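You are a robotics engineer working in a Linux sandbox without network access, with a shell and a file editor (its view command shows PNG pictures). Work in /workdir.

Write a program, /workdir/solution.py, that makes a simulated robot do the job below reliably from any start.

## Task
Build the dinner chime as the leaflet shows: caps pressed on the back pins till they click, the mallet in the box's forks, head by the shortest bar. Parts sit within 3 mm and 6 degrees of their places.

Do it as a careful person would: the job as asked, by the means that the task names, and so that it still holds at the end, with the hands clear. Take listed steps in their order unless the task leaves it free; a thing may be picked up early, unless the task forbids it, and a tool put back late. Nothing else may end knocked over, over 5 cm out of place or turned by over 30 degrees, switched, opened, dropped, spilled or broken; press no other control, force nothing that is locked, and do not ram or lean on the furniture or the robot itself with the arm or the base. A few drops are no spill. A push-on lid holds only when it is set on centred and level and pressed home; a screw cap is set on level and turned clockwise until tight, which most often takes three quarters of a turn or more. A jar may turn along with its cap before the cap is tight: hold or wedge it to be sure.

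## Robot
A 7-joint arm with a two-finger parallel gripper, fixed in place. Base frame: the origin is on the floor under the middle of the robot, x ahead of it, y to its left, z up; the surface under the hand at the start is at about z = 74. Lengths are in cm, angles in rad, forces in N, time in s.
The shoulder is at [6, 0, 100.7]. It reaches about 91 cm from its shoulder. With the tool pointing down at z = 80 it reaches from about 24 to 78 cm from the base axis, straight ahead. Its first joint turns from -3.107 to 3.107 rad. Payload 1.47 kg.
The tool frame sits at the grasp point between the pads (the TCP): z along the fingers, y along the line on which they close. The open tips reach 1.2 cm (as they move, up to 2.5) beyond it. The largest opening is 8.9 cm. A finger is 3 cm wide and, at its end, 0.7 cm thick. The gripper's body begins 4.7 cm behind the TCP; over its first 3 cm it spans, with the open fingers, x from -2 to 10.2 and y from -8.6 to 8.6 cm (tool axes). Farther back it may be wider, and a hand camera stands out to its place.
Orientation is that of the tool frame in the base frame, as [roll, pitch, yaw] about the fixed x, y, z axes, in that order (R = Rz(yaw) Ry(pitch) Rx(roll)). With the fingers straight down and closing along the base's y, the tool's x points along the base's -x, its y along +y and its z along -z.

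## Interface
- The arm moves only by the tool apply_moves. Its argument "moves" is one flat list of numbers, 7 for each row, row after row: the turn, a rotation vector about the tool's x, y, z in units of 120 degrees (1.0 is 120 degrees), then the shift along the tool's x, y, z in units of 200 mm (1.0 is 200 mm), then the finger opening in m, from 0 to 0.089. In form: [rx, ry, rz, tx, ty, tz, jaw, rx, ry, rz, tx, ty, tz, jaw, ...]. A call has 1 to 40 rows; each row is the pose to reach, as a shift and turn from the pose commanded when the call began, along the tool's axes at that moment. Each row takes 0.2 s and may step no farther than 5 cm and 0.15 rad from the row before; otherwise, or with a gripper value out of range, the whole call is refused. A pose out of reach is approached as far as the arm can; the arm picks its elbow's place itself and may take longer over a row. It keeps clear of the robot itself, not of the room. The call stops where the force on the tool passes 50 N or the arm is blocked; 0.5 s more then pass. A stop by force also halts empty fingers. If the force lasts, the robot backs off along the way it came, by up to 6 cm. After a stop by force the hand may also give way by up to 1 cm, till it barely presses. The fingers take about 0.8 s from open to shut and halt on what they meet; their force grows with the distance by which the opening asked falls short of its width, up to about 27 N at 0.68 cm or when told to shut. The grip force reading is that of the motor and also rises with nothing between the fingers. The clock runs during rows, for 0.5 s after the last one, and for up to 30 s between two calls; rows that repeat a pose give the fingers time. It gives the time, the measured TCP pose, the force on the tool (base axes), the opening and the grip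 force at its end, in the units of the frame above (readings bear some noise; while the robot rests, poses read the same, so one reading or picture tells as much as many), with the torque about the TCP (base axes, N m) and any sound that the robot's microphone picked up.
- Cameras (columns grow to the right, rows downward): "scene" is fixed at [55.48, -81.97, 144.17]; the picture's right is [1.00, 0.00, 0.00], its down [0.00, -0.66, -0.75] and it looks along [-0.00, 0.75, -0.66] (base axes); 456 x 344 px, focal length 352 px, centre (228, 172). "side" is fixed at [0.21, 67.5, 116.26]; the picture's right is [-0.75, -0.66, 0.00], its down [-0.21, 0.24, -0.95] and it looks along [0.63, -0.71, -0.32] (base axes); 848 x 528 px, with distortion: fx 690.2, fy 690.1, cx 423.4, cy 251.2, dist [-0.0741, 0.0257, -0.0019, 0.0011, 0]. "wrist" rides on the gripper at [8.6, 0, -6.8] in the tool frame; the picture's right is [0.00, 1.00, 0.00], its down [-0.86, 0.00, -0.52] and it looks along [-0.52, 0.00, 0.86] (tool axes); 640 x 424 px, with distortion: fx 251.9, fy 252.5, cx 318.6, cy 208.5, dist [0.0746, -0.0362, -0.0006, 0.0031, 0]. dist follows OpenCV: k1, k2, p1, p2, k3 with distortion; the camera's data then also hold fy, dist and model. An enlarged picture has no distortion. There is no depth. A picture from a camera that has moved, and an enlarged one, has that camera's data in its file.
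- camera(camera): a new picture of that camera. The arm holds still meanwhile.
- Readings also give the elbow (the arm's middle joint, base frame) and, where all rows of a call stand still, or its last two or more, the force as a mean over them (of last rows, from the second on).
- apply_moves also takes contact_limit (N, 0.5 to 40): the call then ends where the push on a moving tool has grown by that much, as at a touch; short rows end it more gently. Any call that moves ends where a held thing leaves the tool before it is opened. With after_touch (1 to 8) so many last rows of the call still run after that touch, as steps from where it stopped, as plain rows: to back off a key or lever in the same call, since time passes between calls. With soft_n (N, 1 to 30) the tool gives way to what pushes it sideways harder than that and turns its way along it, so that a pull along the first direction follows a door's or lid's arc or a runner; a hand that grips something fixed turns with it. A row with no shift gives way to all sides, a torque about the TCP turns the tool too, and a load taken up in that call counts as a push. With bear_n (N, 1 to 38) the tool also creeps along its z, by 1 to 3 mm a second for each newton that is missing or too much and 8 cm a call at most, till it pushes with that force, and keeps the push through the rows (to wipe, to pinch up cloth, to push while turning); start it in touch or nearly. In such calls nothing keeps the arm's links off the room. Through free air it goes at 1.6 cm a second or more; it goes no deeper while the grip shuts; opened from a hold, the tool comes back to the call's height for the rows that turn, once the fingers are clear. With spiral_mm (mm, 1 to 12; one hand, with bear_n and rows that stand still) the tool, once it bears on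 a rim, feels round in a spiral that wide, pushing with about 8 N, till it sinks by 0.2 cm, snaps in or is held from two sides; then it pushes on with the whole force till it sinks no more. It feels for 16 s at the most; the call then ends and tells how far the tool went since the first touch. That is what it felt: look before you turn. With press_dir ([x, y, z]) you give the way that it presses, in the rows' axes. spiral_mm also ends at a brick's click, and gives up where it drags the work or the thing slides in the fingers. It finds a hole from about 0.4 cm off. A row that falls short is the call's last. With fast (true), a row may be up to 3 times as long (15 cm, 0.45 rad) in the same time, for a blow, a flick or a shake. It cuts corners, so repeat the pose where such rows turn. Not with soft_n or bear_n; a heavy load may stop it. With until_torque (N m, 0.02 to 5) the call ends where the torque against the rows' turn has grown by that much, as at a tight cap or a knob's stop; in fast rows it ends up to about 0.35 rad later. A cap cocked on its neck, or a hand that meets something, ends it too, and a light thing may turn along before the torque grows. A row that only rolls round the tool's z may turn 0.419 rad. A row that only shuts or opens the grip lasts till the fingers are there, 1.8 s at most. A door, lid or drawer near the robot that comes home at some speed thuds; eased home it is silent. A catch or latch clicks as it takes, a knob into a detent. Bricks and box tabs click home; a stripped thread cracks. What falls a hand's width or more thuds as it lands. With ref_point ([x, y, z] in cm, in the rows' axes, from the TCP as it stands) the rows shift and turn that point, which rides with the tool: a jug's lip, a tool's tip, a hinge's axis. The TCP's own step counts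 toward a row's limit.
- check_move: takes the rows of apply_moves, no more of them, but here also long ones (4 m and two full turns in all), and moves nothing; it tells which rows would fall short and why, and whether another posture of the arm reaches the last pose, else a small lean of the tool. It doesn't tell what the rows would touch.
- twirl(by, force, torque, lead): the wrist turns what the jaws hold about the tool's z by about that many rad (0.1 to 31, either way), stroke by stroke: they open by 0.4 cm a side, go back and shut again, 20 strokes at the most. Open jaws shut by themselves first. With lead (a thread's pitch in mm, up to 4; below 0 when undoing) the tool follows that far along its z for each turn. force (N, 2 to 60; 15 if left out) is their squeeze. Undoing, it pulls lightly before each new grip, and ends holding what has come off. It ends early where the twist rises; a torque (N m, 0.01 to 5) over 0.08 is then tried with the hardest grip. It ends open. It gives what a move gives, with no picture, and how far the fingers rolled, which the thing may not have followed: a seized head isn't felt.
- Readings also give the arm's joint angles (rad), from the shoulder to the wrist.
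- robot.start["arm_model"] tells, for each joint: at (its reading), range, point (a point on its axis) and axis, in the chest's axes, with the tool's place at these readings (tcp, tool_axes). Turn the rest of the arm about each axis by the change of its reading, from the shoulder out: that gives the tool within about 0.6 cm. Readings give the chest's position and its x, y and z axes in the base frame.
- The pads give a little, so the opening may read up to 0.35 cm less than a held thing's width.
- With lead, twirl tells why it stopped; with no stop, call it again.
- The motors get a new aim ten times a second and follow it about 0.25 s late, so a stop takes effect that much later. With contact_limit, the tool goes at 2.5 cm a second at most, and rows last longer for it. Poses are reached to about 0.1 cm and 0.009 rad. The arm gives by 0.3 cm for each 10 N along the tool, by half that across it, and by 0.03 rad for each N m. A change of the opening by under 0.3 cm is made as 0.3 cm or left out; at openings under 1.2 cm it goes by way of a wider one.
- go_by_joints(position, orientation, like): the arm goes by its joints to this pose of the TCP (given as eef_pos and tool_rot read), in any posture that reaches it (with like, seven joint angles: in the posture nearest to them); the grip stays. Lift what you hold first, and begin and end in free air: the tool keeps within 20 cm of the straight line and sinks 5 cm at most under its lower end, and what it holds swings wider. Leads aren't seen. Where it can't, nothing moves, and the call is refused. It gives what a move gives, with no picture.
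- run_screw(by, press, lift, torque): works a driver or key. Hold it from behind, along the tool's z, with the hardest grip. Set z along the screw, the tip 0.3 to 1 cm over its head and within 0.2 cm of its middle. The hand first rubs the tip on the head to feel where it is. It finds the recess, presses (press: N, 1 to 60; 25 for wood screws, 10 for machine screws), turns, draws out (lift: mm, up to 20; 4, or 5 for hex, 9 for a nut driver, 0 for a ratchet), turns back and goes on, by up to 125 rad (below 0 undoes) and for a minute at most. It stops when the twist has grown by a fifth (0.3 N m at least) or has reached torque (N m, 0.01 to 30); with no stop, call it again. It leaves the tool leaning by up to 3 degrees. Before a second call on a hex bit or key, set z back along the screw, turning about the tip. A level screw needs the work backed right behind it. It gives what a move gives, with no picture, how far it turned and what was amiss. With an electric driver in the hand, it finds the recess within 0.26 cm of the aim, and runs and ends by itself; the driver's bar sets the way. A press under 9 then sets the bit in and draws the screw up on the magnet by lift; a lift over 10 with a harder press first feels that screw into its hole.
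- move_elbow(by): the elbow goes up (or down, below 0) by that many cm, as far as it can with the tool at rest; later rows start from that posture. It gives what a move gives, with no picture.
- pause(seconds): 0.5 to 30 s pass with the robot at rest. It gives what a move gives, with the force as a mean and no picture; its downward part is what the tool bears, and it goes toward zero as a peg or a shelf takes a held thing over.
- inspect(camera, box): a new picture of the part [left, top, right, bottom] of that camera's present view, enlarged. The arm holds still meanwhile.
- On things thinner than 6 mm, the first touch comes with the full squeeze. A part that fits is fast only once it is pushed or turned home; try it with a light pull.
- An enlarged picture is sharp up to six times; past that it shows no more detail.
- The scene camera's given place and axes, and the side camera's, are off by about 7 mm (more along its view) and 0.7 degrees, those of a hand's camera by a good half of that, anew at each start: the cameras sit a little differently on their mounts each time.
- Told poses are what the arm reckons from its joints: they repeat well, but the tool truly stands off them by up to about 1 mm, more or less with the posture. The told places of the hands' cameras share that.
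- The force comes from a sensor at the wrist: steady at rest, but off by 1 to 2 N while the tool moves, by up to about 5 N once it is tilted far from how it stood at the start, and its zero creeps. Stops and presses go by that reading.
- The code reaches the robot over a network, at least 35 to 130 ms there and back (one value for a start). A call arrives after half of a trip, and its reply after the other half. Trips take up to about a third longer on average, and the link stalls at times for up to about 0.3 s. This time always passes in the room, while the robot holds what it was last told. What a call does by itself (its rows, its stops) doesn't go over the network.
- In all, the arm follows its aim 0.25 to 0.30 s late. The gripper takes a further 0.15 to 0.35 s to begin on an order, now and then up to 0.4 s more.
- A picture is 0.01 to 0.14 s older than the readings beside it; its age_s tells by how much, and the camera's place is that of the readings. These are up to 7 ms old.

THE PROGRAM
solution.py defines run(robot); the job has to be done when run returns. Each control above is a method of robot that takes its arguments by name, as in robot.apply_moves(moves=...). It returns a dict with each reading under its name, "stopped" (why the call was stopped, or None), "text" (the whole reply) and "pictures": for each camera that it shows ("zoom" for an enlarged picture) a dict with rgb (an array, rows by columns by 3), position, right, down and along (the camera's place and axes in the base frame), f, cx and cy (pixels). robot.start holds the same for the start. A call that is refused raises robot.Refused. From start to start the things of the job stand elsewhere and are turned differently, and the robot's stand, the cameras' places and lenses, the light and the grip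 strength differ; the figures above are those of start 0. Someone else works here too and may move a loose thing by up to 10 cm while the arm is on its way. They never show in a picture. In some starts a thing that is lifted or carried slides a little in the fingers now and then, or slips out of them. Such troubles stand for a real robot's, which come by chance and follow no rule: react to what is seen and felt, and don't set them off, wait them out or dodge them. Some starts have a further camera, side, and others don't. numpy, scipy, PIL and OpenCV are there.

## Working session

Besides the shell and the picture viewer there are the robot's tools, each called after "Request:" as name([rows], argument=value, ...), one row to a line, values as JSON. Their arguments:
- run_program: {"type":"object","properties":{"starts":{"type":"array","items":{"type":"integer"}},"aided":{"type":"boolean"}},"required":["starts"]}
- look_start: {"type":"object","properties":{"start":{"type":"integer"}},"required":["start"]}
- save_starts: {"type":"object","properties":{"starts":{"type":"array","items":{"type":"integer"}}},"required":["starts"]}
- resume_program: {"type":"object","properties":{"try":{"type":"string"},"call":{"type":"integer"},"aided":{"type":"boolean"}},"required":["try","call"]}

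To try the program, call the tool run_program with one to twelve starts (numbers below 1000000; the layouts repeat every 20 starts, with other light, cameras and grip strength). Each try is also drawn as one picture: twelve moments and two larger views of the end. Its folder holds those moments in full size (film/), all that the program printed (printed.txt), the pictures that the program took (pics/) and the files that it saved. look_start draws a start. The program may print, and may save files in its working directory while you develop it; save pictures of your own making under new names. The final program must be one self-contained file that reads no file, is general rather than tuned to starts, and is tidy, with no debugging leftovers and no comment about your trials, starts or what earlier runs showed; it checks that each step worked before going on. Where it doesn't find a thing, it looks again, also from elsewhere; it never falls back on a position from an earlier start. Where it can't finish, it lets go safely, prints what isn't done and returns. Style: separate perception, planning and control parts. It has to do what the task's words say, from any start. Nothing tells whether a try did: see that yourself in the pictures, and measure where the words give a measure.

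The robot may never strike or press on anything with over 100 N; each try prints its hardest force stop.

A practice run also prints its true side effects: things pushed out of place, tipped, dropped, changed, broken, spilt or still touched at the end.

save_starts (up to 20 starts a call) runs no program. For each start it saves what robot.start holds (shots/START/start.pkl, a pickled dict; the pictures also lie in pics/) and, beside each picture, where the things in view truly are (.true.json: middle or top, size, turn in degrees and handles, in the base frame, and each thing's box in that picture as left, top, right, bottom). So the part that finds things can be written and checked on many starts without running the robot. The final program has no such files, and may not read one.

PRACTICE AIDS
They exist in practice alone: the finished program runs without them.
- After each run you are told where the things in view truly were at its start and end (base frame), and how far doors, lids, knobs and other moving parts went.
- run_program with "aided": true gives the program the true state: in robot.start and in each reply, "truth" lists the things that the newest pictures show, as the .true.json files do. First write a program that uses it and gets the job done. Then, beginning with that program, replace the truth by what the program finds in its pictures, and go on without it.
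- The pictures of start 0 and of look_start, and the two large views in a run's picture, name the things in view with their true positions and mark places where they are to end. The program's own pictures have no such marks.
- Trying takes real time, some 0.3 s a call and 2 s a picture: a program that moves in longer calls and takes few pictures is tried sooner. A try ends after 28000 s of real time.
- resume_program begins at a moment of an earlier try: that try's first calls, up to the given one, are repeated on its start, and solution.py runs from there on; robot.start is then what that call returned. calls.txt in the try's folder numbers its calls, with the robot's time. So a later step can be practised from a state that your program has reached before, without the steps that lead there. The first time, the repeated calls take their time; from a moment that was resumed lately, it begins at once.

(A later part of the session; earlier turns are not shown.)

```bash
cd /workdir && cat src/40_plan.py
```

```text
# ---------------------------------------------------------------------------------------------------------------------
# Planning
# ---------------------------------------------------------------------------------------------------------------------

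WRIST_BEHIND_TCP, WRIST_OFFSET, WRIST_RADIUS = 24.7, 7.6, 6.0
UPPER_ARM, FOREARM, FOREARM_KINK = 29.8, 35.1, 0.22
LONGEST_STRETCH = 64.2
EASY_BEND, LEAST_BEND = 0.25, -0.05
WRIST_TURN_LIMIT = rad(168)
FINGER_HALF_WIDTH = 1.5
OUT_OF_THE_QUESTION = 1e3


@dataclass
class GraspStyle:
    """How a kind of part is taken, across its width."""
    tips_at: tuple          # height of the fingers' lowest edge, from the part's middle; all but the first are for strays
    offsets: tuple          # along its length
    best_offset: float
    offset_scale: float
    leans: tuple            # degrees about the closing line; above 0 the camera rises
    best_lean: float
    lean_scale: float
    rolls: tuple = (0,)     # degrees about the part's length, where it lies and where it is seated
    roll_scale: float = 5.0


LEANS = (-15, -8, 0, 8, 15, 22, 30, 38, 45)
GRASP_STYLES = {
    "strip": GraspStyle((-0.35, -0.05), tuple(np.linspace(-8, 8, 9)), 2.0, 5.0, LEANS, 0.0, 24.0, (0, -2, 2, -4, 4), 3.5),
    "bar": GraspStyle((-0.9, -0.5, -0.16), (-1.2, -0.6, 0.0, 0.6, 1.2), 0.2, 1.0, LEANS, 0.0, 18.0),
    "cap": GraspStyle((-0.58, -0.3, 0.0), (0.0,), 0.0, 1.0, (0, 8, 15, 22, 30, 36, 42, 48, 54), 12.0, 30.0),
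    "mallet": GraspStyle((-1.2, -0.8, -0.4), (-3.6, -2.0, 0.0, 1.5, 3.0), 1.5, 5.0, LEANS, 0.0, 28.0,
                         (0, -10, 10, -20, 20, -30, 30), 12.0),
}
CAP_TURNING_STYLE = GraspStyle((-0.58, -0.35, -0.15, 0.1), (-0.5, -0.25, 0.0, 0.25, 0.5, 0.9, 1.3), 0.5, 2.0,
                               (-14, -7, 0, 12, 24, 35, 45, 55, 65), 0.0, 50.0)


@dataclass
class Grasp:
    tool: np.ndarray        # where the TCP goes
    opening: float          # on the way there
    grip: np.ndarray        # the part's pose in the tool frame once it is held
    cost: float


def hand_pose(position, heading, lean=0.0, roll=0.0):
    """Fingers down with the camera toward the heading; then leaning that way, then rolled sideways."""
    return pose_of(Rotation.from_euler("xyz", [math.pi + roll, -lean, heading]).as_matrix(), position)


def hand_angles(pose):
    roll, pitch, heading = Rotation.from_matrix(pose[:3, :3]).as_euler("xyz")
    return heading, -pitch, wrap(roll - math.pi)


def polar(azimuth, radius, z):
    return np.array([SHOULDER[0] + radius * math.cos(azimuth), SHOULDER[1] + radius * math.sin(azimuth), z])


def wrist_turn(pose):
    """The heading as counted from straight away from the robot; the last joint cannot take it through half a turn."""
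    return wrap(yaw_of(pose) - azimuth_of(pose[:3, 3]))


def wrist_centre(pose):
    along = pose[:3, 2]
    joint = pose[:3, 3] - WRIST_BEHIND_TCP * along
    inward = SHOULDER - joint - ((SHOULDER - joint) @ along) * along
    return joint + WRIST_OFFSET * inward / max(np.linalg.norm(inward), 1e-6)


def stretch(pose):
    return float(np.linalg.norm(wrist_centre(pose) - SHOULDER))


def wrist_bend(pose):
    """How far the tool points down from, or aside of, the forearm's line. Near and below 0 the wrist may flip over."""
    centre = wrist_centre(pose)
    length = np.clip(np.linalg.norm(centre - SHOULDER), 10.0, LONGEST_STRETCH)
    under_elbow = math.acos((length ** 2 + FOREARM ** 2 - UPPER_ARM ** 2) / (2 * length * FOREARM))
    dip = math.atan2(SHOULDER[2] - centre[2], radius_of(centre)) + under_elbow + FOREARM_KINK
    _, aside, up = Rotation.from_euler("yz", [dip, azimuth_of(centre)]).as_matrix().T @ pose[:3, 2]
    return 0.6 * abs(aside) - up


def within_reach(pose, limit=LONGEST_STRETCH):
    """The pose, drawn toward the robot as far as it has to be."""
    inward = SHOULDER - polar(azimuth_of(pose[:3, 3]), 0.25, SHOULDER[2])
    while stretch(pose) > limit and radius_of(pose[:3, 3]) > 30:
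        pose = shifted(pose, inward)
    return pose


def posture_cost(pose, rise):
    """How awkward the pose, and the way down to it from that much higher, is for the arm."""
    length, turn = max(stretch(pose), stretch(shifted(pose, UP * rise)) - 0.3), abs(wrist_turn(pose))
    bend = wrist_bend(pose)
    if length > LONGEST_STRETCH or turn > WRIST_TURN_LIMIT or bend < LEAST_BEND:
        return OUT_OF_THE_QUESTION
    return 0.12 * max(length - 60.0, 0) ** 2 + (max(turn - rad(100), 0) / rad(50)) ** 2 + (max(EASY_BEND - bend, 0) / 0.2) ** 2


def hand_points(opening, tip):
    """Points on the fingers, and on the rest of the hand, in the tool frame."""
    fingers = [[x, side * (opening / 2 + share * thick), tip - height]
               for height, thick in ((0, 0.7), (0.5, 0.7), (1.0, 0.8), (1.6, 0.9), (2.3, 1.1), (3.0, 1.25), (3.7, 1.4), (4.5, 2.2), (5.5, 3.0), (6.5, 4.1))
               for x in np.linspace(-FINGER_HALF_WIDTH, FINGER_HALF_WIDTH, 7) for side in (-1, 1) for share in (0.0, 1.0)]
    camera = [[x, y, -4.7] for x in (6.0, 8.2, 10.4) for y in (-2.5, 0.0, 2.5)]
    body = np.vstack([ring(1.0, count=16) * [4.0, 5.5, 0] + UP * z for z in (-7.7, -11.0, -15.0, -19.0, -23.0)])
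    return np.array(fingers), np.vstack([camera, body])


def crowding_cost(scene, tool, opening, things):
    """How near the hand comes to anything, or to a pose that failed. The tips may come close over what lies under them."""
    fingers, rest = (apply(tool, points) for points in hand_points(opening, tip_length(opening)))
    lowest = fingers[:, 2].min()
    beside = [thing for thing in things if top_of(thing) > lowest - 0.08]
    gaps = [distance_to(beside, fingers).min() + 0.1 if beside else 9.0,
            min(distance_to(things, rest).min(), rest[:, 2].min() - scene.table_z) - 0.6,
            distance_to(things, wrist_centre(tool)[None])[0] - WRIST_RADIUS - 0.6]
    if min(gaps) < 0.0 or lowest < scene.table_z:
        return OUT_OF_THE_QUESTION
    failures = sum(gap_xy(tool, other) < 3.0 and np.linalg.norm(turn_between(tool, other)) < 0.3 for other in scene.shunned)
    return 12.0 * max(0.6 - min(gaps), 0) ** 2 + 4.0 * failures


def hand_on_part(width, tips_at, offset, lean, roll=0.0, opening=0.0):
    """The tool's pose in a part's frame. A leaning finger takes the part near its lower corner."""
    tool = hand_pose(np.zeros(3), 0.0, lean)
    corner = np.array([-math.copysign(FINGER_HALF_WIDTH, lean), 0.0, tip_length(width)])
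    anchor = corner * [np.interp(abs(lean), np.radians([0, 10, 45]), [0.0, 0.4, 0.95]), 1, 1]
    lift = abs(math.sin(roll)) * (opening / 2 + 0.7)
    return shifted(tool, [offset - apply(tool, anchor)[0], 0.0, tips_at + lift - apply(tool, corner)[2]])


def release_opening(shape):
    return shape.size[1] + 1.0


def roomiest(scene, options, opening, things):
    """Of options (cost, tool pose, result), the result that is best once the hand's room is counted, and its cost."""
    best = (None, OUT_OF_THE_QUESTION)
    for cost, tool, result in sorted(options, key=lambda option: option[0]):
        if cost >= best[1]:
            break
        cost += crowding_cost(scene, tool, opening, things)
        if cost < best[1]:
            best = (result, cost)
    return best


def plan_seating(scene, step, grip, turn_now=None):
    """The best of the part's like seats for this grip, in the box's frame, and its cost."""
    options = []
    for likeness in likenesses(step.shape):
        for roll in GRASP_STYLES[step.shape.kind].rolls:
            lift = abs(math.sin(rad(roll))) * (2.0 if step.shape is STRIP else 0.0)
            seat = step.seat @ likeness @ twist([0, 0, lift, rad(roll), 0, 0])
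            tool = scene.box @ seat @ inverse(grip)
            travel = 0.0 if turn_now is None else 0.1 * abs(wrist_turn(tool) - turn_now)
            options.append((posture_cost(tool, 6.0) + travel + min((roll / 3.5) ** 2, 4.0), tool, seat))
    return roomiest(scene, options, release_opening(step.shape), scene.obstacles(but=step))


def cap_set_downs(grip):
    """(cost, lean, TCP height) for setting a held cap on the table. It costs least where the cap will settle upright."""
    options = []
    for lean in np.radians(np.arange(-20, 71, 6)):
        tool = hand_pose(np.zeros(3), 0.0, lean)
        tilt = tilt_of(tool @ grip)
        quarters = round(tilt / (math.pi / 2))
        cap = apply(tool @ grip, CAP.pieces[0].points)[:, 2].min()
        fingers = apply(tool, [[x, 0, tip_length(CAP.size[1])] for x in (-FINGER_HALF_WIDTH, FINGER_HALF_WIDTH)])[:, 2].min() - 0.12
        cost = 8.0 * quarters + ((tilt - quarters * math.pi / 2) / rad(15)) ** 2 + (max(cap - fingers, 0) / 0.3) ** 2 + (lean / rad(60)) ** 4
        options.append((cost, lean, -min(cap, fingers)))
    return options


def open_places(scene, shape, things, near):
    """(cost, pose) of the best few places on the open table for a part."""
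    poses = [flat_pose(*polar(azimuth, radius, scene.table_z + shape.size[2] / 2), azimuth + turn)
             for azimuth in np.radians(np.arange(-90, 60, 3)) for radius in np.arange(38.0, 69.0, 3.0)
             for turn in np.radians([0] if shape is CAP else np.arange(0, 180, 22.5))]
    spines = np.array([spine_of(shape, pose) for pose in poses])
    rooms, depths = (values.reshape(len(poses), -1).min(axis=1) - shape.size[1] / 2
                     for values in (distance_to(things, spines.reshape(-1, 3)), scene.depth_on_table(spines.reshape(-1, 3))))
    places = [(((radius_of(pose[:3, 3]) - 54.0) / 14.0) ** 2 + 0.1 * max(8.0 - room, 0) ** 2 + 0.02 * max(10.0 - depth, 0) ** 2
               + gap_xy(pose, near) / 40.0, pose)
              for pose, spine, room, depth in zip(poses, spines, rooms, depths) if room > 0.8 and depth > -3.0 and max(map(radius_of, spine)) < 73.0]
    return sorted(places, key=lambda place: place[0])[:12 if shape is CAP else 40]


def plan_parking(scene, shape, grip, hand):
    """The hand's pose for putting the held part down: back on its stand if that is free, or else on the open table.

    A cap that will lie on its side should not point at the robot, for the wrist could not stand it up from there.
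    """
    things, options = scene.obstacles(), []
    places = open_places(scene, shape, things, hand)
    if shape is CAP:
        for (cost, place), (tipping, lean, height), turn in product(places, sorted(cap_set_downs(grip))[:6], (0, -0.8, 0.8, -1.3, 1.3, -1.8, 1.8)):
            tool = hand_pose(np.zeros(3), yaw_of(place) + turn, lean)
            tool = shifted(tool, [*(place - tool @ grip)[:2, 3], scene.table_z + height])
            options.append((cost + tipping + 0.2 * turn ** 2 + 4.0 * max(-(tool @ grip)[:3, 2] @ place[:3, 0], 0.0), tool))
    else:
        others = [(pose, other.size) for other, pose in scene.placed()]
        places += [(-3.0, part.pose) for part in scene.taken if part.shape is shape and shape is not STRIP
                   and distance_to(others, spine_of(shape, part.pose)).min() > shape.size[1] / 2 + 1.5]
        for (cost, place), likeness in product(places, likenesses(shape) if shape.holes else likenesses(STRIP)):
            if cost >= 0 or shape.holes or likeness[0, 0] > 0:
                options.append((cost, shifted(place @ likeness @ inverse(grip), UP * (1.0 if shape is MALLET else 0.3))))
    return roomiest(scene, [(cost + posture_cost(tool, 6.0), tool, tool) for cost, tool in options], release_opening(shape), things)[0]


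def grasp_frames(part, box_yaw):
    """(frame, width, cost) for each way across a part: the fingers close along the frame's y."""
    if part.shape is not CAP:
        return [(part.pose @ flat_pose(0, 0, 0, turn), part.shape.size[1], 0.0) for turn in (0.0, math.pi)]
    axis, frames = part.pose[:3, 2], []
    for heading in [*math.atan2(axis[1], axis[0]) + np.radians(np.arange(0, 360, 15)), *box_yaw + np.radians([0, 90, 180, 270])]:
        frame = flat_pose(*part.pose[:3, 3], heading)
        slant = abs(axis @ frame[:3, 1])
        askew = slant * math.sqrt(max(1 - slant ** 2, 0.0))
        frames.append((frame, CAP.size[1] * (1 + 0.83 * askew), 12.0 * askew + slant))
    return frames


def looseness_cost(grip):
    """How little of a cap's side, or of its ends if it is taken by those, comes between the pads."""
    x, _, z = apply(grip, ring(0.5, count=8) if abs(grip[1, 2]) > 0.7 else np.linspace(-0.8, 0.5, 14)[:, None] * UP).T
    share = ramp(np.minimum(FINGER_HALF_WIDTH - np.abs(x), tip_length(CAP.size[1]) - z), 0.0, 0.3).mean()
    return 25.0 * max(0.7 - share, 0) ** 2 if share > 0.03 else OUT_OF_THE_QUESTION


def grasps_on(part, style, box_yaw):
    """All grasps of this style, costed by themselves alone."""
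    for frame, width, frame_cost in grasp_frames(part, box_yaw):
        sign = frame[:3, 0] @ part.pose[:3, 0] if part.shape is MALLET else 1.0
        depths = style.tips_at if part.strayed else style.tips_at[:1]
        for (rank, tips_at), offset, lean, roll in product(enumerate(depths), style.offsets, style.leans, style.rolls):
            for play, tightness in ((1.3, 0.0), (0.7, 0.6)):
                held = hand_on_part(part.shape.size[1], tips_at, sign * offset, rad(lean), rad(roll), width + play)
                tool = frame @ twist([0, 0, 0, rad(roll), 0, 0]) @ held
                cost = posture_cost(tool, 5.0) + frame_cost + tightness + rank + (roll / style.roll_scale) ** 2 \
                    + ((offset - style.best_offset) / style.offset_scale) ** 2 + ((lean - style.best_lean) / style.lean_scale) ** 2
                # The pads square up a flat-sided part, while a round one stays as it lay.
                grip = inverse(held) if part.shape.holes else inverse(tool) @ part.pose
                yield Grasp(tool, width + play, grip, cost + (looseness_cost(grip) if style is CAP_TURNING_STYLE else 0.0))


def plan_grasp(scene, part, step, turn_now):
    """The best way to take a part such that it can be seated for this step or, with no step, put down in the open."""
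    turning = part.shape is CAP and step is None
    if on_edge(part.shape, part.pose) or part.shape is CAP and not turning and tilt_of(part.pose) > rad(5):
        return None

    def sequel_cost(grip):
        if step is not None:
            return plan_seating(scene, step, grip)[1]
        return min(cap_set_downs(grip))[0] if turning else (hand_angles(inverse(grip))[1] / rad(30)) ** 2

    things, sequels, best = scene.obstacles(but=part), {}, None
    grasps = list(grasps_on(part, CAP_TURNING_STYLE if turning else GRASP_STYLES[part.shape.kind], yaw_of(scene.box)))
    for grasp in grasps:
        grasp.cost += 0.1 * abs(wrist_turn(grasp.tool) - turn_now)
    for grasp in sorted(grasps, key=lambda grasp: grasp.cost):
        to_beat = best.cost if best else OUT_OF_THE_QUESTION
        if grasp.cost >= to_beat:
            break
        key = (np.round(grasp.grip[:3, 2 if part.shape is CAP else 0:], 2) + 0.0).tobytes()
        if grasp.cost + sequels.get(key, 0.0) < to_beat:
            grasp.cost += crowding_cost(scene, grasp.tool, grasp.opening, things)
            if grasp.cost < to_beat and key not in sequels:
                sequels[key] = sequel_cost(grasp.grip)
            grasp.cost += sequels.get(key, 0.0)
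            if grasp.cost < to_beat:
                best = grasp
    return best


def plan_rake(scene, part):
    """For a part that lies too far off to be gripped: where the shut fingers go down behind its nearer end, and where they draw it to."""
    reach = max(part.shape.size[0] / 2 - 2.0, 0.0)
    end = min(apply(part.pose, [(-reach, 0, 0), (reach, 0, 0)]), key=radius_of)
    headings = azimuth_of(end) + np.radians(np.arange(-90, 91, 30)) if part.shape is CAP else yaw_of(part.pose) + np.radians([-90, 90])
    corners, things, options = apply(part.pose, cuboid(part.shape.size)), scene.obstacles(but=part), []
    low, high = corners[:, 2].min(), corners[:, 2].max()
    for heading, lean in product(headings, np.radians([12, 20, 28, 36, 44, 52])):
        outward = np.array([math.cos(heading), math.sin(heading), 0.0])
        behind = ((corners - part.pose[:3, 3]) @ outward).max() + 0.5 + (high - low - 0.3) * math.tan(lean)
        tool = hand_pose(np.zeros(3), heading, lean)
        tool = shifted(tool, [*(end + behind * outward)[:2], low + 0.3] - apply(tool, (-FINGER_HALF_WIDTH, 0, tip_length(0.0))))
        drawn = shifted(tool, -outward * 5.5)
        cost = posture_cost(tool, 5.0) + wrap(heading - azimuth_of(end)) ** 2 + lean + crowding_cost(scene, drawn, 0.0, things)
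        options.append((cost, tool, (tool, drawn)))
    return roomiest(scene, options, 0.0, things)[0]


def plan_drag(scene, part):
    """For a long part that is hemmed in or stands on its edge: where the shut fingers press on it, and where they drag it to."""
    shape, things, options = part.shape, scene.obstacles(but=part), []
    flat = flat_pose(*part.pose[:3, 3], yaw_of(part.pose))
    half_height = np.abs(part.pose[2, 1:3]) @ shape.size[1:] / 2
    walls = [thing for thing in things if top_of(thing) > flat[2, 3] - half_height + 0.25]
    sides = np.vstack([spine_of(shape, part.pose) + side * shape.size[1] / 2 * flat[:3, 1] for side in (-1, 1)])
    shifts = [(0.0, y, 0.0) for y in (-5.0, -3.2, -1.8, 1.8, 3.2, 5.0)]
    shifts += [] if on_edge(shape, part.pose) else [(x, y, 0.0) for x in (-12, -8, -4, 4, 8, 12) for y in (-1.0, 0.0, 1.0)]
    for shift in shifts:
        way, end = flat[:3, :3] @ shift, flat @ flat_pose(*shift)
        jam = min(distance_to(walls, sides).min(), 0.0) - distance_to(walls, np.vstack([sides + share * way for share in (0.3, 0.6, 1.0)])).min()
        grasps = [end @ flat_pose(0, 0, 0, turn) @ hand_on_part(shape.size[1], 0.2 - shape.size[2] / 2, 0.0, rad(lean))
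                  for turn in (0.0, math.pi) for lean in (0, 20)]
        ease = roomiest(scene, [(posture_cost(tool, 5.0), tool, tool) for tool in grasps], shape.size[1] + 1.0, things)[1]
        cost = min(ease, 15.0) + 20.0 * max(jam, 0.0) + 0.15 * np.linalg.norm(way) + 2.0 * max(-scene.depth_on_table(end[None, :3, 3])[0] - 2.0, 0.0)
        for along, turn, lean in product((0.0, -0.15, 0.15, -0.33, 0.33), np.radians([0, 90, 180, 270]), np.radians([10, 25])):
            tool = hand_pose(np.zeros(3), yaw_of(flat) + turn, lean)
            spot = apply(part.pose, (along * shape.size[0], 0, 0)) + UP * half_height
            tool = shifted(tool, spot - apply(tool, (-FINGER_HALF_WIDTH, 0, tip_length(0.0))))
            drawn = shifted(tool, way)
            awkward = max(posture_cost(tool, 5.0), posture_cost(drawn, 5.0)) + abs(along) * (3.0 if shift[0] else 20.0) + lean
            options.append((cost + awkward, tool, (tool, drawn)))
    options = sorted(options, key=lambda option: option[0])[:300]
    return roomiest(scene, [(cost + crowding_cost(scene, way[1], 0.0, things), tool, way) for cost, tool, way in options], 0.0, things)[0]


def plan_path(start, turn_now, goal, step_cm, step_rad):
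    """Poses from start to goal that swing round the shoulder and keep the wrist bent and its last joint off its limit."""
    def numbers(pose, turn):
        _, lean, roll = hand_angles(pose)
        return np.array([azimuth_of(pose[:3, 3]), radius_of(pose[:3, 3]), pose[2, 3], turn, lean, roll])

    def sweep(first, last):
        change = np.abs(last - first)
        extent = max((change[0] * max(first[1], last[1]) + change[1] + change[2]) / step_cm, (change[0] + change[3:].sum()) / step_rad)
        return [within_reach(hand_pose(polar(azimuth, radius, z), azimuth + turn, lean, roll), limit)
                for azimuth, radius, z, turn, lean, roll in np.linspace(first, last, 6 * math.ceil(extent) + 2)[1:]]

    limit = max(LONGEST_STRETCH - 1.0, stretch(start), stretch(goal)) + 0.01
    ends = numbers(start, turn_now), numbers(goal, wrist_turn(goal))
    path = sweep(*ends)
    if min(map(wrist_bend, path[::4])) < min(EASY_BEND, wrist_bend(start), wrist_bend(goal)) - 0.03:
        upright = [end * [1, 1, 1, 1, 0, 1] for end in ends]
        path = sweep(ends[0], upright[0]) + sweep(*upright) + sweep(upright[1], ends[1])
    rows = [start]
    for before, pose in zip([start] + path, path):
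        if np.linalg.norm(pose[:3, 3] - rows[-1][:3, 3]) > step_cm or np.linalg.norm(turn_between(rows[-1], pose)) > step_rad:
            rows.append(before)
    return rows[1:] + [goal]


def camera_pose(target, distance, heading, lean):
    """The hand's pose from which its camera sees the target a little above the middle of the picture."""
    tool = hand_pose(np.zeros(3), heading, lean)
    sight = tool[:3, :3] @ np.array([-0.33, 0.0, 0.94])
    tool = within_reach(shifted(tool, target - distance * sight - apply(tool, (8.6, 0.0, -6.8))), LONGEST_STRETCH - 1.5)
    return tool if wrist_bend(tool) > EASY_BEND or lean < 0 else camera_pose(target, distance, heading, lean - rad(3))


def poses_round(spot):
    """Three hand poses that see a spot from well apart."""
    azimuth, radius = azimuth_of(spot), radius_of(spot)
    frame, lean = flat_pose(*spot, azimuth), rad(np.interp(radius, [40, 70], [5, 26]))
    offsets = ((2.0, -9.0, 0.0), (-9.0 if radius > 45 else 10.0, 0.0, 0.0), (2.0, 9.0, 0.0))
    return [camera_pose(target, 23.0, azimuth, lean) for target in apply(frame, offsets)]


def survey_poses(table_z, azimuth_now):
    """Hand poses whose pictures together cover the table, beginning on the side that the hand is on."""
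    azimuths = np.radians([-60, -20, 20] if azimuth_now < rad(-20) else [20, -20, -60])
    return [hand_pose(polar(azimuth, 52.0, table_z + 38.0), azimuth, rad(31)) for azimuth in azimuths]


def search_poses(table_z):
    """Nearer views of the whole table: out along its far part and back along its near one."""
    far = [hand_pose(polar(azimuth, 62.0, table_z + 24.0), azimuth, rad(28)) for azimuth in np.radians(np.arange(-85, 60, 28))]
    near = [hand_pose(polar(azimuth, 40.0, table_z + 24.0), azimuth, rad(8)) for azimuth in np.radians(np.arange(45, -90, -42))]
    return far + near
```

```bash
cd /workdir && cat src/50_arm.py
```

```text
# ---------------------------------------------------------------------------------------------------------------------
# Control
# ---------------------------------------------------------------------------------------------------------------------

class Setback(Exception):
    """A try at a step went wrong in a way that a fresh look and another try may mend."""


class Dropped(Setback):
    """The held part has left the fingers."""

    def __init__(self, shape):
        super().__init__(f"a {shape.kind} slipped out of the fingers")
        self.shape = shape


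class OutOfReach(Setback):
    """The arm cannot get to a pose."""


class Unfinished(Exception):
    """The job cannot be finished."""


class Arm:
    """Moves in the base frame, on top of the robot's rows."""

    def __init__(self, robot):
        self.robot = robot
        self.jaw = robot.start["opening"]
        self.holding = None
        self.clicks = 0
        self._note(robot.start)

    def _note(self, reply):
        self.reply = reply
        self.pose = pose_of(Rotation.from_euler("xyz", reply["tool_rot"]).as_matrix(), reply["eef_pos"])
        self.opening = reply["opening"]

    @property
    def z(self):
        return self.pose[2, 3]

    @property
    def turn(self):
        """The wrist's turn, unwrapped to the side that the last joint is really on."""
        turn = wrist_turn(self.pose)
        return turn + 2 * math.pi * round((-self.reply["joint angles"][6] - turn) / (2 * math.pi))

    @property
    def wrist_over(self):
        """Whether the wrist has passed its straight position, beyond which the planned paths do not hold."""
        joints = self.reply["joint angles"]
        return joints[5] < -0.1 or abs(joints[4]) > 2.2

    def _call(self, control, **arguments):
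        try:
            self._note(control(**arguments))
        except self.robot.Refused as refusal:
            raise OutOfReach(f"a move was refused: {refusal}") from refusal
        heard = self.reply["text"].lower().partition("heard:")[2].partition("\n")[0]
        self.clicks += "snap" in heard or "click" in heard
        if self.holding is not None and self.opening < self.holding.size[1] - 0.6:
            shape, self.holding = self.holding, None
            raise Dropped(shape)
        return self.reply["stopped"]

    def _send(self, poses, **options):
        """Run one row for each pose. Returns why the call was stopped, if it was."""
        moves = []
        for pose in poses:
            step = inverse(self.pose) @ pose
            moves += [*turn_between(np.eye(4), step) / rad(120), *step[:3, 3] / 20.0, min(self.jaw, 8.9) / 100]
        return self._call(self.robot.apply_moves, moves=np.array(moves).tolist(), **options)

    def straighten(self, z):
        """Rise to a height and go by the joints into the arm's usual posture, with the elbow up and the wrist bent down."""
        azimuth = azimuth_of(self.pose[:3, 3])
        self.travel(hand_pose(polar(azimuth, 50.0, z), yaw_of(self.pose), rad(10)))
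        for height in (z, z + 10.0) if self.z > z - 6.0 else ():
            with suppress(OutOfReach):
                self._call(self.robot.go_by_joints, position=polar(azimuth, 50.0, height).tolist(),
                           orientation=[math.pi, rad(-15), azimuth], like=[azimuth, 0.0, 0.0, 2.1, 0.0, 0.8, 0.0])
                return

    def travel(self, goal, opening=None):
        """Through free air to the goal, where the arm comes to rest; tells whether it got there."""
        if opening is not None:
            self.jaw = opening
        step_cm, step_rad = (4.5, 0.135) if self.holding is None else (3.0, 0.11)
        for _ in range(8):
            rows = plan_path(self.pose, self.turn, goal, step_cm, step_rad)
            last = len(rows) <= 20
            stopped = self._send(rows + [goal] * 2 if last else rows[:18])
            if stopped and "force" in stopped:
                raise Setback("the hand met something on its way")
            if last and np.linalg.norm(self.pose[:3, 3] - goal[:3, 3]) < 0.5 and np.linalg.norm(turn_between(self.pose, goal)) < 0.03:
                return True
            if last and not stopped:
                break
        return False

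    def slide(self, goal, speed, limit=None, rest=0):
        """Straight to the goal at a speed in cm/s. With a force limit, tells whether a touch ended the move."""
        step = inverse(self.pose) @ goal
        six = np.concatenate([step[:3, 3], turn_between(np.eye(4), step)])
        count = max(math.ceil(np.linalg.norm(six[:3]) / (0.2 * speed)), math.ceil(np.linalg.norm(six[3:]) / 0.08), 1)
        count = min(count, 40 - rest)
        rows = [self.pose @ twist(six * k / count) for k in range(1, count + 1)] + [goal] * rest
        stopped = self._send(rows, **({} if limit is None else {"contact_limit": limit}))
        return bool(stopped) and "force" in stopped

    def lower(self, depth, speed, limit):
        return self.slide(shifted(self.pose, -UP * depth), speed, limit)

    def bear_down(self, force, rows=3, way=np.zeros(3), **options):
        """Push down with a steady force, and follow as far as what is pushed gives way; meanwhile go a level way, if given."""
        self._send([shifted(self.pose, share * way) for share in np.linspace(0.0, 1.0, rows)], bear_n=force,
                   press_dir=(self.pose[:3, :3].T @ -UP).tolist(), **options)

    def rise_to(self, z, speed=12.0, rest=0):
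        if z > self.z + 0.1:
            self.slide(within_reach(shifted(self.pose, UP * (z - self.z)), max(LONGEST_STRETCH + 0.3, stretch(self.pose))), speed, rest=rest)

    def set_jaw(self, opening):
        self.jaw, self.holding = opening, None
        self._send([self.pose])

    def close_on(self, shape):
        """Shut the fingers; tells whether something as wide as this part is between them."""
        self.set_jaw(0.0)
        if -0.5 < self.opening - shape.size[1] < (0.8 if shape is CAP else 0.4):
            self.holding = shape
        return self.holding is not None


class Eye:
    """The hand camera. Its told pose is finer than the tool's reading, so each picture also sharpens the arm's pose."""

    def __init__(self, robot, arm):
        self.robot, self.arm = robot, arm
        self.mount = Mount()
        self._on_tool = []

    def look(self):
        return self._view(self.robot.camera(camera="wrist")["pictures"]["wrist"])

    def zoom(self, view, point, times):
        """An enlarged picture round a point; `view` is a plain one from the same place."""
        height, width = view.rgb.shape[:2]
        half = np.array([width, height]) / (2 * times)
        centre = np.clip(view.project(point[None])[0][0], half, np.array([width, height]) - half)
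        box = [int(round(value)) for value in (*(centre - half), *(centre + half))]
        return self._view(self.robot.inspect(camera="wrist", box=box)["pictures"]["zoom"], view.table_colour)

    def _view(self, picture, table_colour=None):
        told = told_pose(picture)
        if len(self._on_tool) < 8:
            self._on_tool.append(inverse(self.arm.pose) @ told)
        on_tool = np.array(self._on_tool)
        mean = pose_of(Rotation.from_matrix(on_tool[:, :3, :3]).mean().as_matrix(), on_tool[:, :3, 3].mean(axis=0))
        self.arm.pose = told @ inverse(mean)
        return View(picture, self.arm.pose, self.arm.opening, self.mount, table_colour)
```

```bash
cd /workdir && cat src/60_job.py
```

```text
# ---------------------------------------------------------------------------------------------------------------------
# The job
# ---------------------------------------------------------------------------------------------------------------------

TRANSIT_HEIGHT = 13.0
STRAIGHTENING_HEIGHT = 28.0
TOUCH_FORCE = 4.0
WIDE_OPEN = 8.9


class Job:
    def __init__(self, robot):
        self.arm = Arm(robot)
        self.eye = Eye(robot, self.arm)
        self.scene = Scene(leaflet_steps())
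        self.grip = None        # the held part's pose in the tool frame
        self.mislaid = []       # (shape, spot) of parts that have to be looked for
        self.disturbed = False  # the fingers have been after a stray among the seated parts

    # Getting about

    @property
    def transit_z(self):
        return self.scene.table_z + TRANSIT_HEIGHT

    def over(self, tool):
        return within_reach(shifted(tool, UP * max(self.transit_z - tool[2, 3], 0.0)))

    def cross_to(self, tool, opening=None):
        """Up clear of everything, then across to over a pose."""
        arm = self.arm
        arm.rise_to(self.transit_z)
        if arm.wrist_over or not arm.travel(self.over(tool), opening):
            arm.straighten(self.scene.table_z + STRAIGHTENING_HEIGHT)
            if not arm.travel(self.over(tool), opening):
                self.scene.shunned.append(tool)
                raise OutOfReach("the arm did not reach a pose")

    def look_from(self, tool):
        with suppress(OutOfReach):
            self.cross_to(tool, None if self.arm.holding else WIDE_OPEN)
        return self.eye.look()

    def release(self, shape):
        self.arm.set_jaw(max(release_opening(shape), self.arm.opening + 0.6))
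        self.arm.rise_to(self.transit_z, 5.0, rest=2)

    # Getting to know the table

    def survey(self):
        scene = self.scene
        for attempt in range(4):
            poses = search_poses(scene.table_z) if attempt % 2 else survey_poses(scene.table_z, azimuth_of(self.arm.pose[:3, 3]))
            views = [self.look_from(pose) for pose in poses]
            fits = list(filter(None, (find_box(view, scene.top_z) for view in views)))
            if fits:
                scene.box = max(fits, key=lambda fit: fit.support * fit.seen).pose
                nearer = self.calibrate()
                if nearer:
                    for view in views + nearer:
                        scene.update(view)
                    return
        raise Unfinished("the box was not found")

    def calibrate(self):
        """Fit the camera's mount to views of the box from several sides; returns these views if they all agree."""
        scene, mount = self.scene, self.eye.mount
        middle = scene.box[:3, 3]
        views = [self.look_from(camera_pose(middle, distance, azimuth_of(middle) + rad(turn), rad(lean)))
                 for distance, turn, lean in ((42.0, 0, 31), (26.0, -80, 10), (26.0, 0, 22), (26.0, 80, 0))]

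        def fit_mount(box):
            return fit_shape(BOX, scene.level(box), views, (2.0, 2.0, 0.05, 0.002, 0.002, 0.2), (1.5, 1.0, 0.8, 0.5, 0.3, 0.15, 0.1),
                             scene.fork_screens(box), mount).pose

        box = fit_mount(scene.box)
        still = (0.02, 0.02, 0.1, 0.001, 0.001, 0.001)
        if min(fit_shape(BOX, box, [view], still, (0.2, 0.1), scene.fork_screens(box)).support for view in views) < 0.7:
            mount.error = np.eye(4)
            return None
        scene.box = scene.level(box)
        self.feel_height()
        fit_mount(box)
        return views

    def feel_height(self):
        """Touch a free spot on the box's top with the shut fingers."""
        scene, arm = self.scene, self.arm

        def spot():
            return min(apply(scene.box, [(0, -8.0, 0), (0, 10.0, 0), (-11.5, 1.5, 0), (11.5, 1.5, 0)]), key=radius_of)

        for _ in range(4):
            self.cross_to(hand_pose(spot(), yaw_of(arm.pose)), 0.0)
            self.find_box_again(self.eye.look())
            if np.linalg.norm(spot()[:2] - arm.pose[:2, 3]) < 0.8:
                touched = arm.lower(arm.z - tip_length(0.0) - scene.top_z + 1.5, 2.0, 3.0)
                if touched and abs(arm.z - tip_length(0.0) - scene.top_z) < 1.5:
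                    scene.table_z = arm.z - tip_length(0.0) - BOX_HEIGHT
                    scene.box = scene.level(scene.box)
                    return

    def find_box_again(self, view, screens=()):
        """Tells whether the view at hand showed the box; if not, it is looked for from higher up."""
        if self.scene.follow_box(view, screens):
            return True
        middle = self.scene.box[:3, 3]
        for distance, turn in ((30.0, 0.0), (38.0, 0.7), (38.0, -0.7)):
            view = self.look_from(camera_pose(middle, distance, azimuth_of(middle) + turn, rad(22)))
            if self.scene.follow_box(view, envelope(self.arm.holding, view.tool @ self.grip) if self.arm.holding else ()):
                return False
        raise Setback("the box is not to be seen")

    # Looking for a part

    def examine(self, shape, spot):
        """Look for a part round a spot from three sides, and note it however it lies."""
        scene = self.scene
        views = [self.look_from(pose) for pose in poses_round(spot)]
        self.find_box_again(views[-1])
        for place in stray_places(scene, shape, views, spot)[:3]:
            near = []
            for pose in reversed(poses_round(place)):
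                view = self.look_from(pose)
                near.append(self.eye.zoom(view, place, 5.0) if shape is CAP else view)
            pose = find_stray(scene, shape, near, place)
            if pose is not None:
                scene.loose.append(Part(shape, pose, strayed=True))
                return

    def find(self, shape):
        """The known parts of this shape, after a look where one was mislaid and, if need be, all over the table."""
        scene = self.scene
        while self.mislaid:
            lost, spot = self.mislaid.pop()
            if len(scene.lying(lost)) < scene.needed(lost):
                self.examine(lost, spot)
        tried = []
        for pose in 2 * [camera_pose(scene.box[:3, 3], 34.0, azimuth_of(scene.box[:3, 3]), rad(22)), *search_poses(scene.table_z)]:
            if scene.lying(shape):
                break
            view = self.look_from(pose)
            scene.update(view)
            for spot in scene.unexplained(view, shape):
                if not scene.lying(shape) and sum(np.linalg.norm(spot - other) < 8.0 for other in tried) < 2:
                    tried.append(spot)
                    self.examine(shape, spot)
        if not scene.lying(shape):
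            raise Unfinished(f"no {shape.kind} was found")
        return scene.lying(shape)

    # Taking a part

    def fetch(self, step):
        """Get hold of the step's part in a grip that lets it be seated; tells whether that was needed."""
        scene = self.scene
        for _ in range(8):
            parts = self.find(step.shape)
            for part in parts:
                shift, angle = scene.misfit(step, part.pose)
                if step.shape is not CAP and np.linalg.norm(shift) < 0.28 and angle < rad(4):
                    scene.loose.remove(part)
                    return False
            self.disturbed |= any(part.strayed and scene.near_box(part.pose[:3, 3]) for part in parts)
            for strayed, purpose in product((True, False), (step, None)):
                options = [(plan_grasp(scene, part, purpose, self.arm.turn), part) for part in parts if part.strayed == strayed]
                options = [option for option in options if option[0]]
                if options:
                    if self.take(*min(options, key=lambda option: option[0].cost)):
                        if purpose is step:
                            return True
                        self.put_down()
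                    break
            else:
                self.nudge(parts[0])
        raise Setback("the part could not be taken")

    def mislay(self, part):
        if part in self.scene.loose:
            self.scene.loose.remove(part)
        self.mislaid.append((part.shape, part.pose[:3, 3]))

    def take(self, grasp, part):
        """Grip a part and lift it a little; tells whether it was there and is now held."""
        arm, scene = self.arm, self.scene
        on_part = inverse(part.pose) @ grasp.tool

        def tool_at(height):
            return shifted(part.pose @ on_part, UP * height)

        def still_there(closely):
            view = self.eye.look()
            scene.update(view)
            if closely:
                view = self.eye.zoom(view, part.pose[:3, 3], 4.0)
            as_thought = scene.follow(part, view) and not (closely and bore_agreement(view, part.pose) < 0)
            return part in scene.loose and (as_thought or part.strayed)

        self.cross_to(grasp.tool, grasp.opening + 2.0)
        if still_there(part.shape is CAP):
            arm.jaw = grasp.opening
            if not arm.slide(tool_at(2.8), 2.5, TOUCH_FORCE + 2, rest=2) and still_there(False):
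                arm.slide(tool_at(2.2), 2.5, TOUCH_FORCE + 2)
                if arm.slide(tool_at(0.0), 1.5, TOUCH_FORCE):
                    arm.slide(shifted(arm.pose, UP * 0.08), 1.0)
                short = arm.z - tool_at(0.0)[2, 3]
                if short < (0.6 if part.strayed else 0.33) and arm.close_on(part.shape):
                    scene.take_up(part)
                    self.grip = shifted(grasp.grip, -max(short - 0.1, 0.0) * arm.pose[2, :3])
                    if not arm.slide(shifted(arm.pose, UP * 2.5), 2.5, 10.0):
                        return True
                arm.set_jaw(grasp.opening)
        scene.shunned.append(grasp.tool)
        self.mislay(part)
        return False

    def put_down(self):
        """Set the held part down in the open, to be looked at and taken afresh."""
        shape = self.arm.holding
        tool = plan_parking(self.scene, shape, self.grip, self.arm.pose)
        if tool is None:
            raise Unfinished("there is no place to put the part down")
        self.cross_to(tool)
        if not self.arm.slide(shifted(tool, UP * 1.5), 2.5, TOUCH_FORCE):
            self.arm.slide(shifted(tool, -UP * 0.6), 1.0, 3.0)
        self.mislaid.append((shape, apply(tool, self.grip[:3, 3])))
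        self.release(shape)

    def nudge(self, part):
        """Move a part that cannot be gripped where it lies with the shut fingers: rake it nearer, or drag it clear."""
        arm, scene = self.arm, self.scene
        near = part.shape is not CAP and (radius_of(part.pose[:3, 3]) < 70.0 or on_edge(part.shape, part.pose))
        for planner in (plan_drag, plan_rake) if near else (plan_rake,):
            plan = planner(scene, part)
            if plan is None:
                continue
            self.cross_to(plan[0], 0.0)
            before = part.pose
            if scene.follow(part, self.eye.look()) or part.strayed:
                first, last = (part.pose @ inverse(before) @ pose for pose in plan)
                (self.rake if planner is plan_rake else self.drag)(first, (last - first)[:3, 3])
            scene.shunned.append(plan[0])
            break
        self.mislay(part)

    def rake(self, behind, way):
        if not self.arm.slide(behind, 2.0, TOUCH_FORCE):
            self.arm.slide(shifted(behind, way), 2.0, 8.0)
            self.arm.slide(shifted(self.arm.pose, UP * 0.5 - 0.15 * way), 2.0)

    def drag(self, on_top, way):
        arm = self.arm
        if arm.slide(shifted(on_top, UP * 0.8), 2.5, TOUCH_FORCE) or not arm.slide(shifted(on_top, -UP * 0.5), 1.0, 3.0):
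            return
        arm.bear_down(8.0, 8 + math.ceil(2.0 * np.linalg.norm(way)), way)
        arm.lower(-1.5, 2.0, None)

    # Seating it

    def sight(self, step):
        """Look how the part lies in the hand and where the box stands; tells whether the hand could stay put."""
        view = self.eye.look()
        close = self.eye.zoom(view, apply(view.tool, self.grip[:3, 3]), 4.0) if step.shape is CAP else view
        fit = fit_in_hand(step.shape, self.grip, close)
        if fit.support > 0.4:
            self.grip = inverse(view.tool) @ fit.pose
        return self.find_box_again(view, envelope(step.shape, view.tool @ self.grip))

    def seat(self, step):
        """Bring the held part over its seat, lower it onto the pins or into the forks, and press a cap home."""
        arm, scene = self.arm, self.scene
        seat, misses = None, 0

        def tool_at(height):
            return shifted(scene.box @ seat @ inverse(self.grip), UP * height)

        for _ in range(8):
            seat, _ = plan_seating(scene, step, self.grip, arm.turn)
            if seat is None or misses == 3:
                break
            if gap_xy(arm.pose, tool_at(0.0)) > 1.0 or np.linalg.norm(turn_between(arm.pose, tool_at(0.0))) > 0.1:
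                self.cross_to(tool_at(0.0))
                if not self.sight(step) or gap_xy(arm.pose, self.over(tool_at(0.0))) > 2.5:
                    continue
            arm.slide(tool_at(step.entry + 0.6), 2.5, TOUCH_FORCE + 2, rest=2)
            if not self.sight(step) or gap_xy(arm.pose, tool_at(0.0)) > 1.0:
                continue
            arm.slide(tool_at(step.entry + 0.35), 1.0, rest=1)
            arm.slide(tool_at(-0.4), 1.0, TOUCH_FORCE)
            if arm.z > tool_at(0.4)[2, 3]:
                arm.bear_down(6.0, rows=math.ceil(8 * min(arm.z - tool_at(0.0)[2, 3], 3.0)))
            if arm.z > tool_at(0.4)[2, 3]:
                arm.bear_down(6.0, spiral_mm=5)
            if self.press_home(tool_at(0.0)[2, 3]) if step.shape is CAP else arm.z < tool_at(0.6)[2, 3]:
                return
            misses += 1
            arm.rise_to(tool_at(step.entry + 0.6)[2, 3], 2.0)
        raise Setback("it did not go on")

    def press_home(self, seated_z):
        """Press the cap till it clicks. With no click heard, a light pull tells whether it is fast all the same."""
        arm, clicks = self.arm, self.arm.clicks
        for force in (8.0, 12.0, 16.0, 20.0, 25.0, 25.0):
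            arm.lower(force * 0.06, 1.0, force)
            if arm.clicks > clicks:
                return True
            if not -0.7 < arm.z - seated_z < 0.7:
                break
        return arm.lower(-1.0, 0.5, 4.0)

    def confirm(self, step, from_above=False):
        """The pose in which a part is seen on its seat, from where the hand is or else from right above; None if it is not."""
        scene = self.scene
        for lean in ([] if from_above else [None]) + [18, 5]:
            spot = apply(scene.box, step.seat[:3, 3])
            heading = min(yaw_of(scene.box) + np.radians([-90, 90]), key=lambda heading: abs(wrap(heading - azimuth_of(spot))))
            view = self.eye.look() if lean is None else self.look_from(camera_pose(spot, 23.0, heading, rad(lean)))
            pose = scene.sight_seated(step, view) if scene.follow_box(view) else None
            if pose is not None:
                return pose
        return None

    def true_up_mallet(self, step, hand_on_box):
        """The forks do not centre the mallet lengthwise, so it is measured from above and shifted till it is in place."""
        arm, scene = self.arm, self.scene
        for tolerance in (0.12, 0.12, 0.15, 0.25):
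            pose = self.confirm(step, from_above=True)
            if pose is None:
                return False
            off = scene.misfit(step, pose)[0][0]
            if abs(off) < tolerance:
                return True
            tool = scene.box @ hand_on_box
            self.cross_to(tool, release_opening(MALLET) + 0.4)
            arm.slide(tool, 2.0, TOUCH_FORCE)
            if not arm.close_on(MALLET):
                self.release(MALLET)
                return False
            arm.slide(shifted(arm.pose, UP * 0.3 - off * scene.box[:3, 0]), 1.0, rest=2)
            arm.lower(0.7, 1.0, TOUCH_FORCE)
            hand_on_box = inverse(scene.box) @ arm.pose
            self.release(MALLET)
        return False

    def reopen(self, step):
        self.scene.done.remove(step)
        self.mislaid.append((step.shape, apply(self.scene.box, step.seat[:3, 3])))

    def place(self, step):
        """One try at a step. A part that is not seen on its seat afterwards counts as mislaid."""
        scene = self.scene
        if not self.fetch(step):
            scene.done.append(step)
            return
        if step.shape is CAP and self.disturbed:
            self.disturbed = False
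            if any(other not in scene.done for other in self.check()):
                raise Setback("a bar has come off its pins")
        self.seat(step)
        hand_on_box = inverse(scene.box) @ self.arm.pose
        self.release(step.shape)
        scene.done.append(step)
        holds = False
        try:
            holds = self.true_up_mallet(step, hand_on_box) if step.shape is MALLET else step.shape is CAP or self.confirm(step) is not None
        finally:
            if not holds:
                self.reopen(step)

    def check(self):
        """The steps whose parts are not seen in place from above. Those that can be done over are opened again."""
        scene, doubtful = self.scene, list(self.scene.done)
        for turn in (0.0, 1.2, -1.2):
            if doubtful:
                middle = scene.box[:3, 3]
                view = self.look_from(camera_pose(middle, 28.0, azimuth_of(middle) + turn, rad(18)))
                if scene.follow_box(view):
                    doubtful = [step for step in doubtful if scene.sight_seated(step, view) is None]
        for step in filter(scene.is_free, doubtful):
            self.reopen(step)
        return doubtful

    def build(self):
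        """Work through the steps in their order; returns those that are done but not seen in place at the end."""
        scene, tries = self.scene, Counter()
        while True:
            step = scene.open_steps[0]
            tries[step] += 1
            if tries[step] > 7:
                raise Unfinished(f"the {step.name} could not be seated")
            try:
                if self.arm.holding is not None:
                    self.put_down()
                self.place(step)
            except Dropped as drop:
                print(f"{step.name}: {drop}")
                self.mislaid.append((drop.shape, np.append(apply(self.arm.pose, self.grip[:3, 3])[:2], scene.table_z + 2.0)))
            except Setback as setback:
                print(f"{step.name}: {setback}")
            if not scene.open_steps:
                doubtful = self.check()
                if not scene.open_steps:
                    return doubtful

    def let_go(self):
        """Leave the table safely: put down what is held, and lift the hand clear."""
        try:
            if self.arm.holding is not None:
                self.put_down()
        except (Setback, Unfinished):
            if self.arm.holding is not None:
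                self.arm.lower(self.arm.z - self.scene.table_z, 2.0, TOUCH_FORCE)
                self.release(self.arm.holding)
        self.arm.rise_to(self.transit_z + 3.0)


def run(robot):
    job = Job(robot)
    try:
        job.survey()
        doubtful = job.build()
        print("Not seen in place: " + ", ".join(step.name for step in doubtful) if doubtful else "The dinner chime is built.")
    except (Setback, Unfinished) as reason:
        print(f"Not done ({reason}):", ", ".join(step.name for step in job.scene.open_steps))
        with suppress(Setback):
            job.let_go()
```

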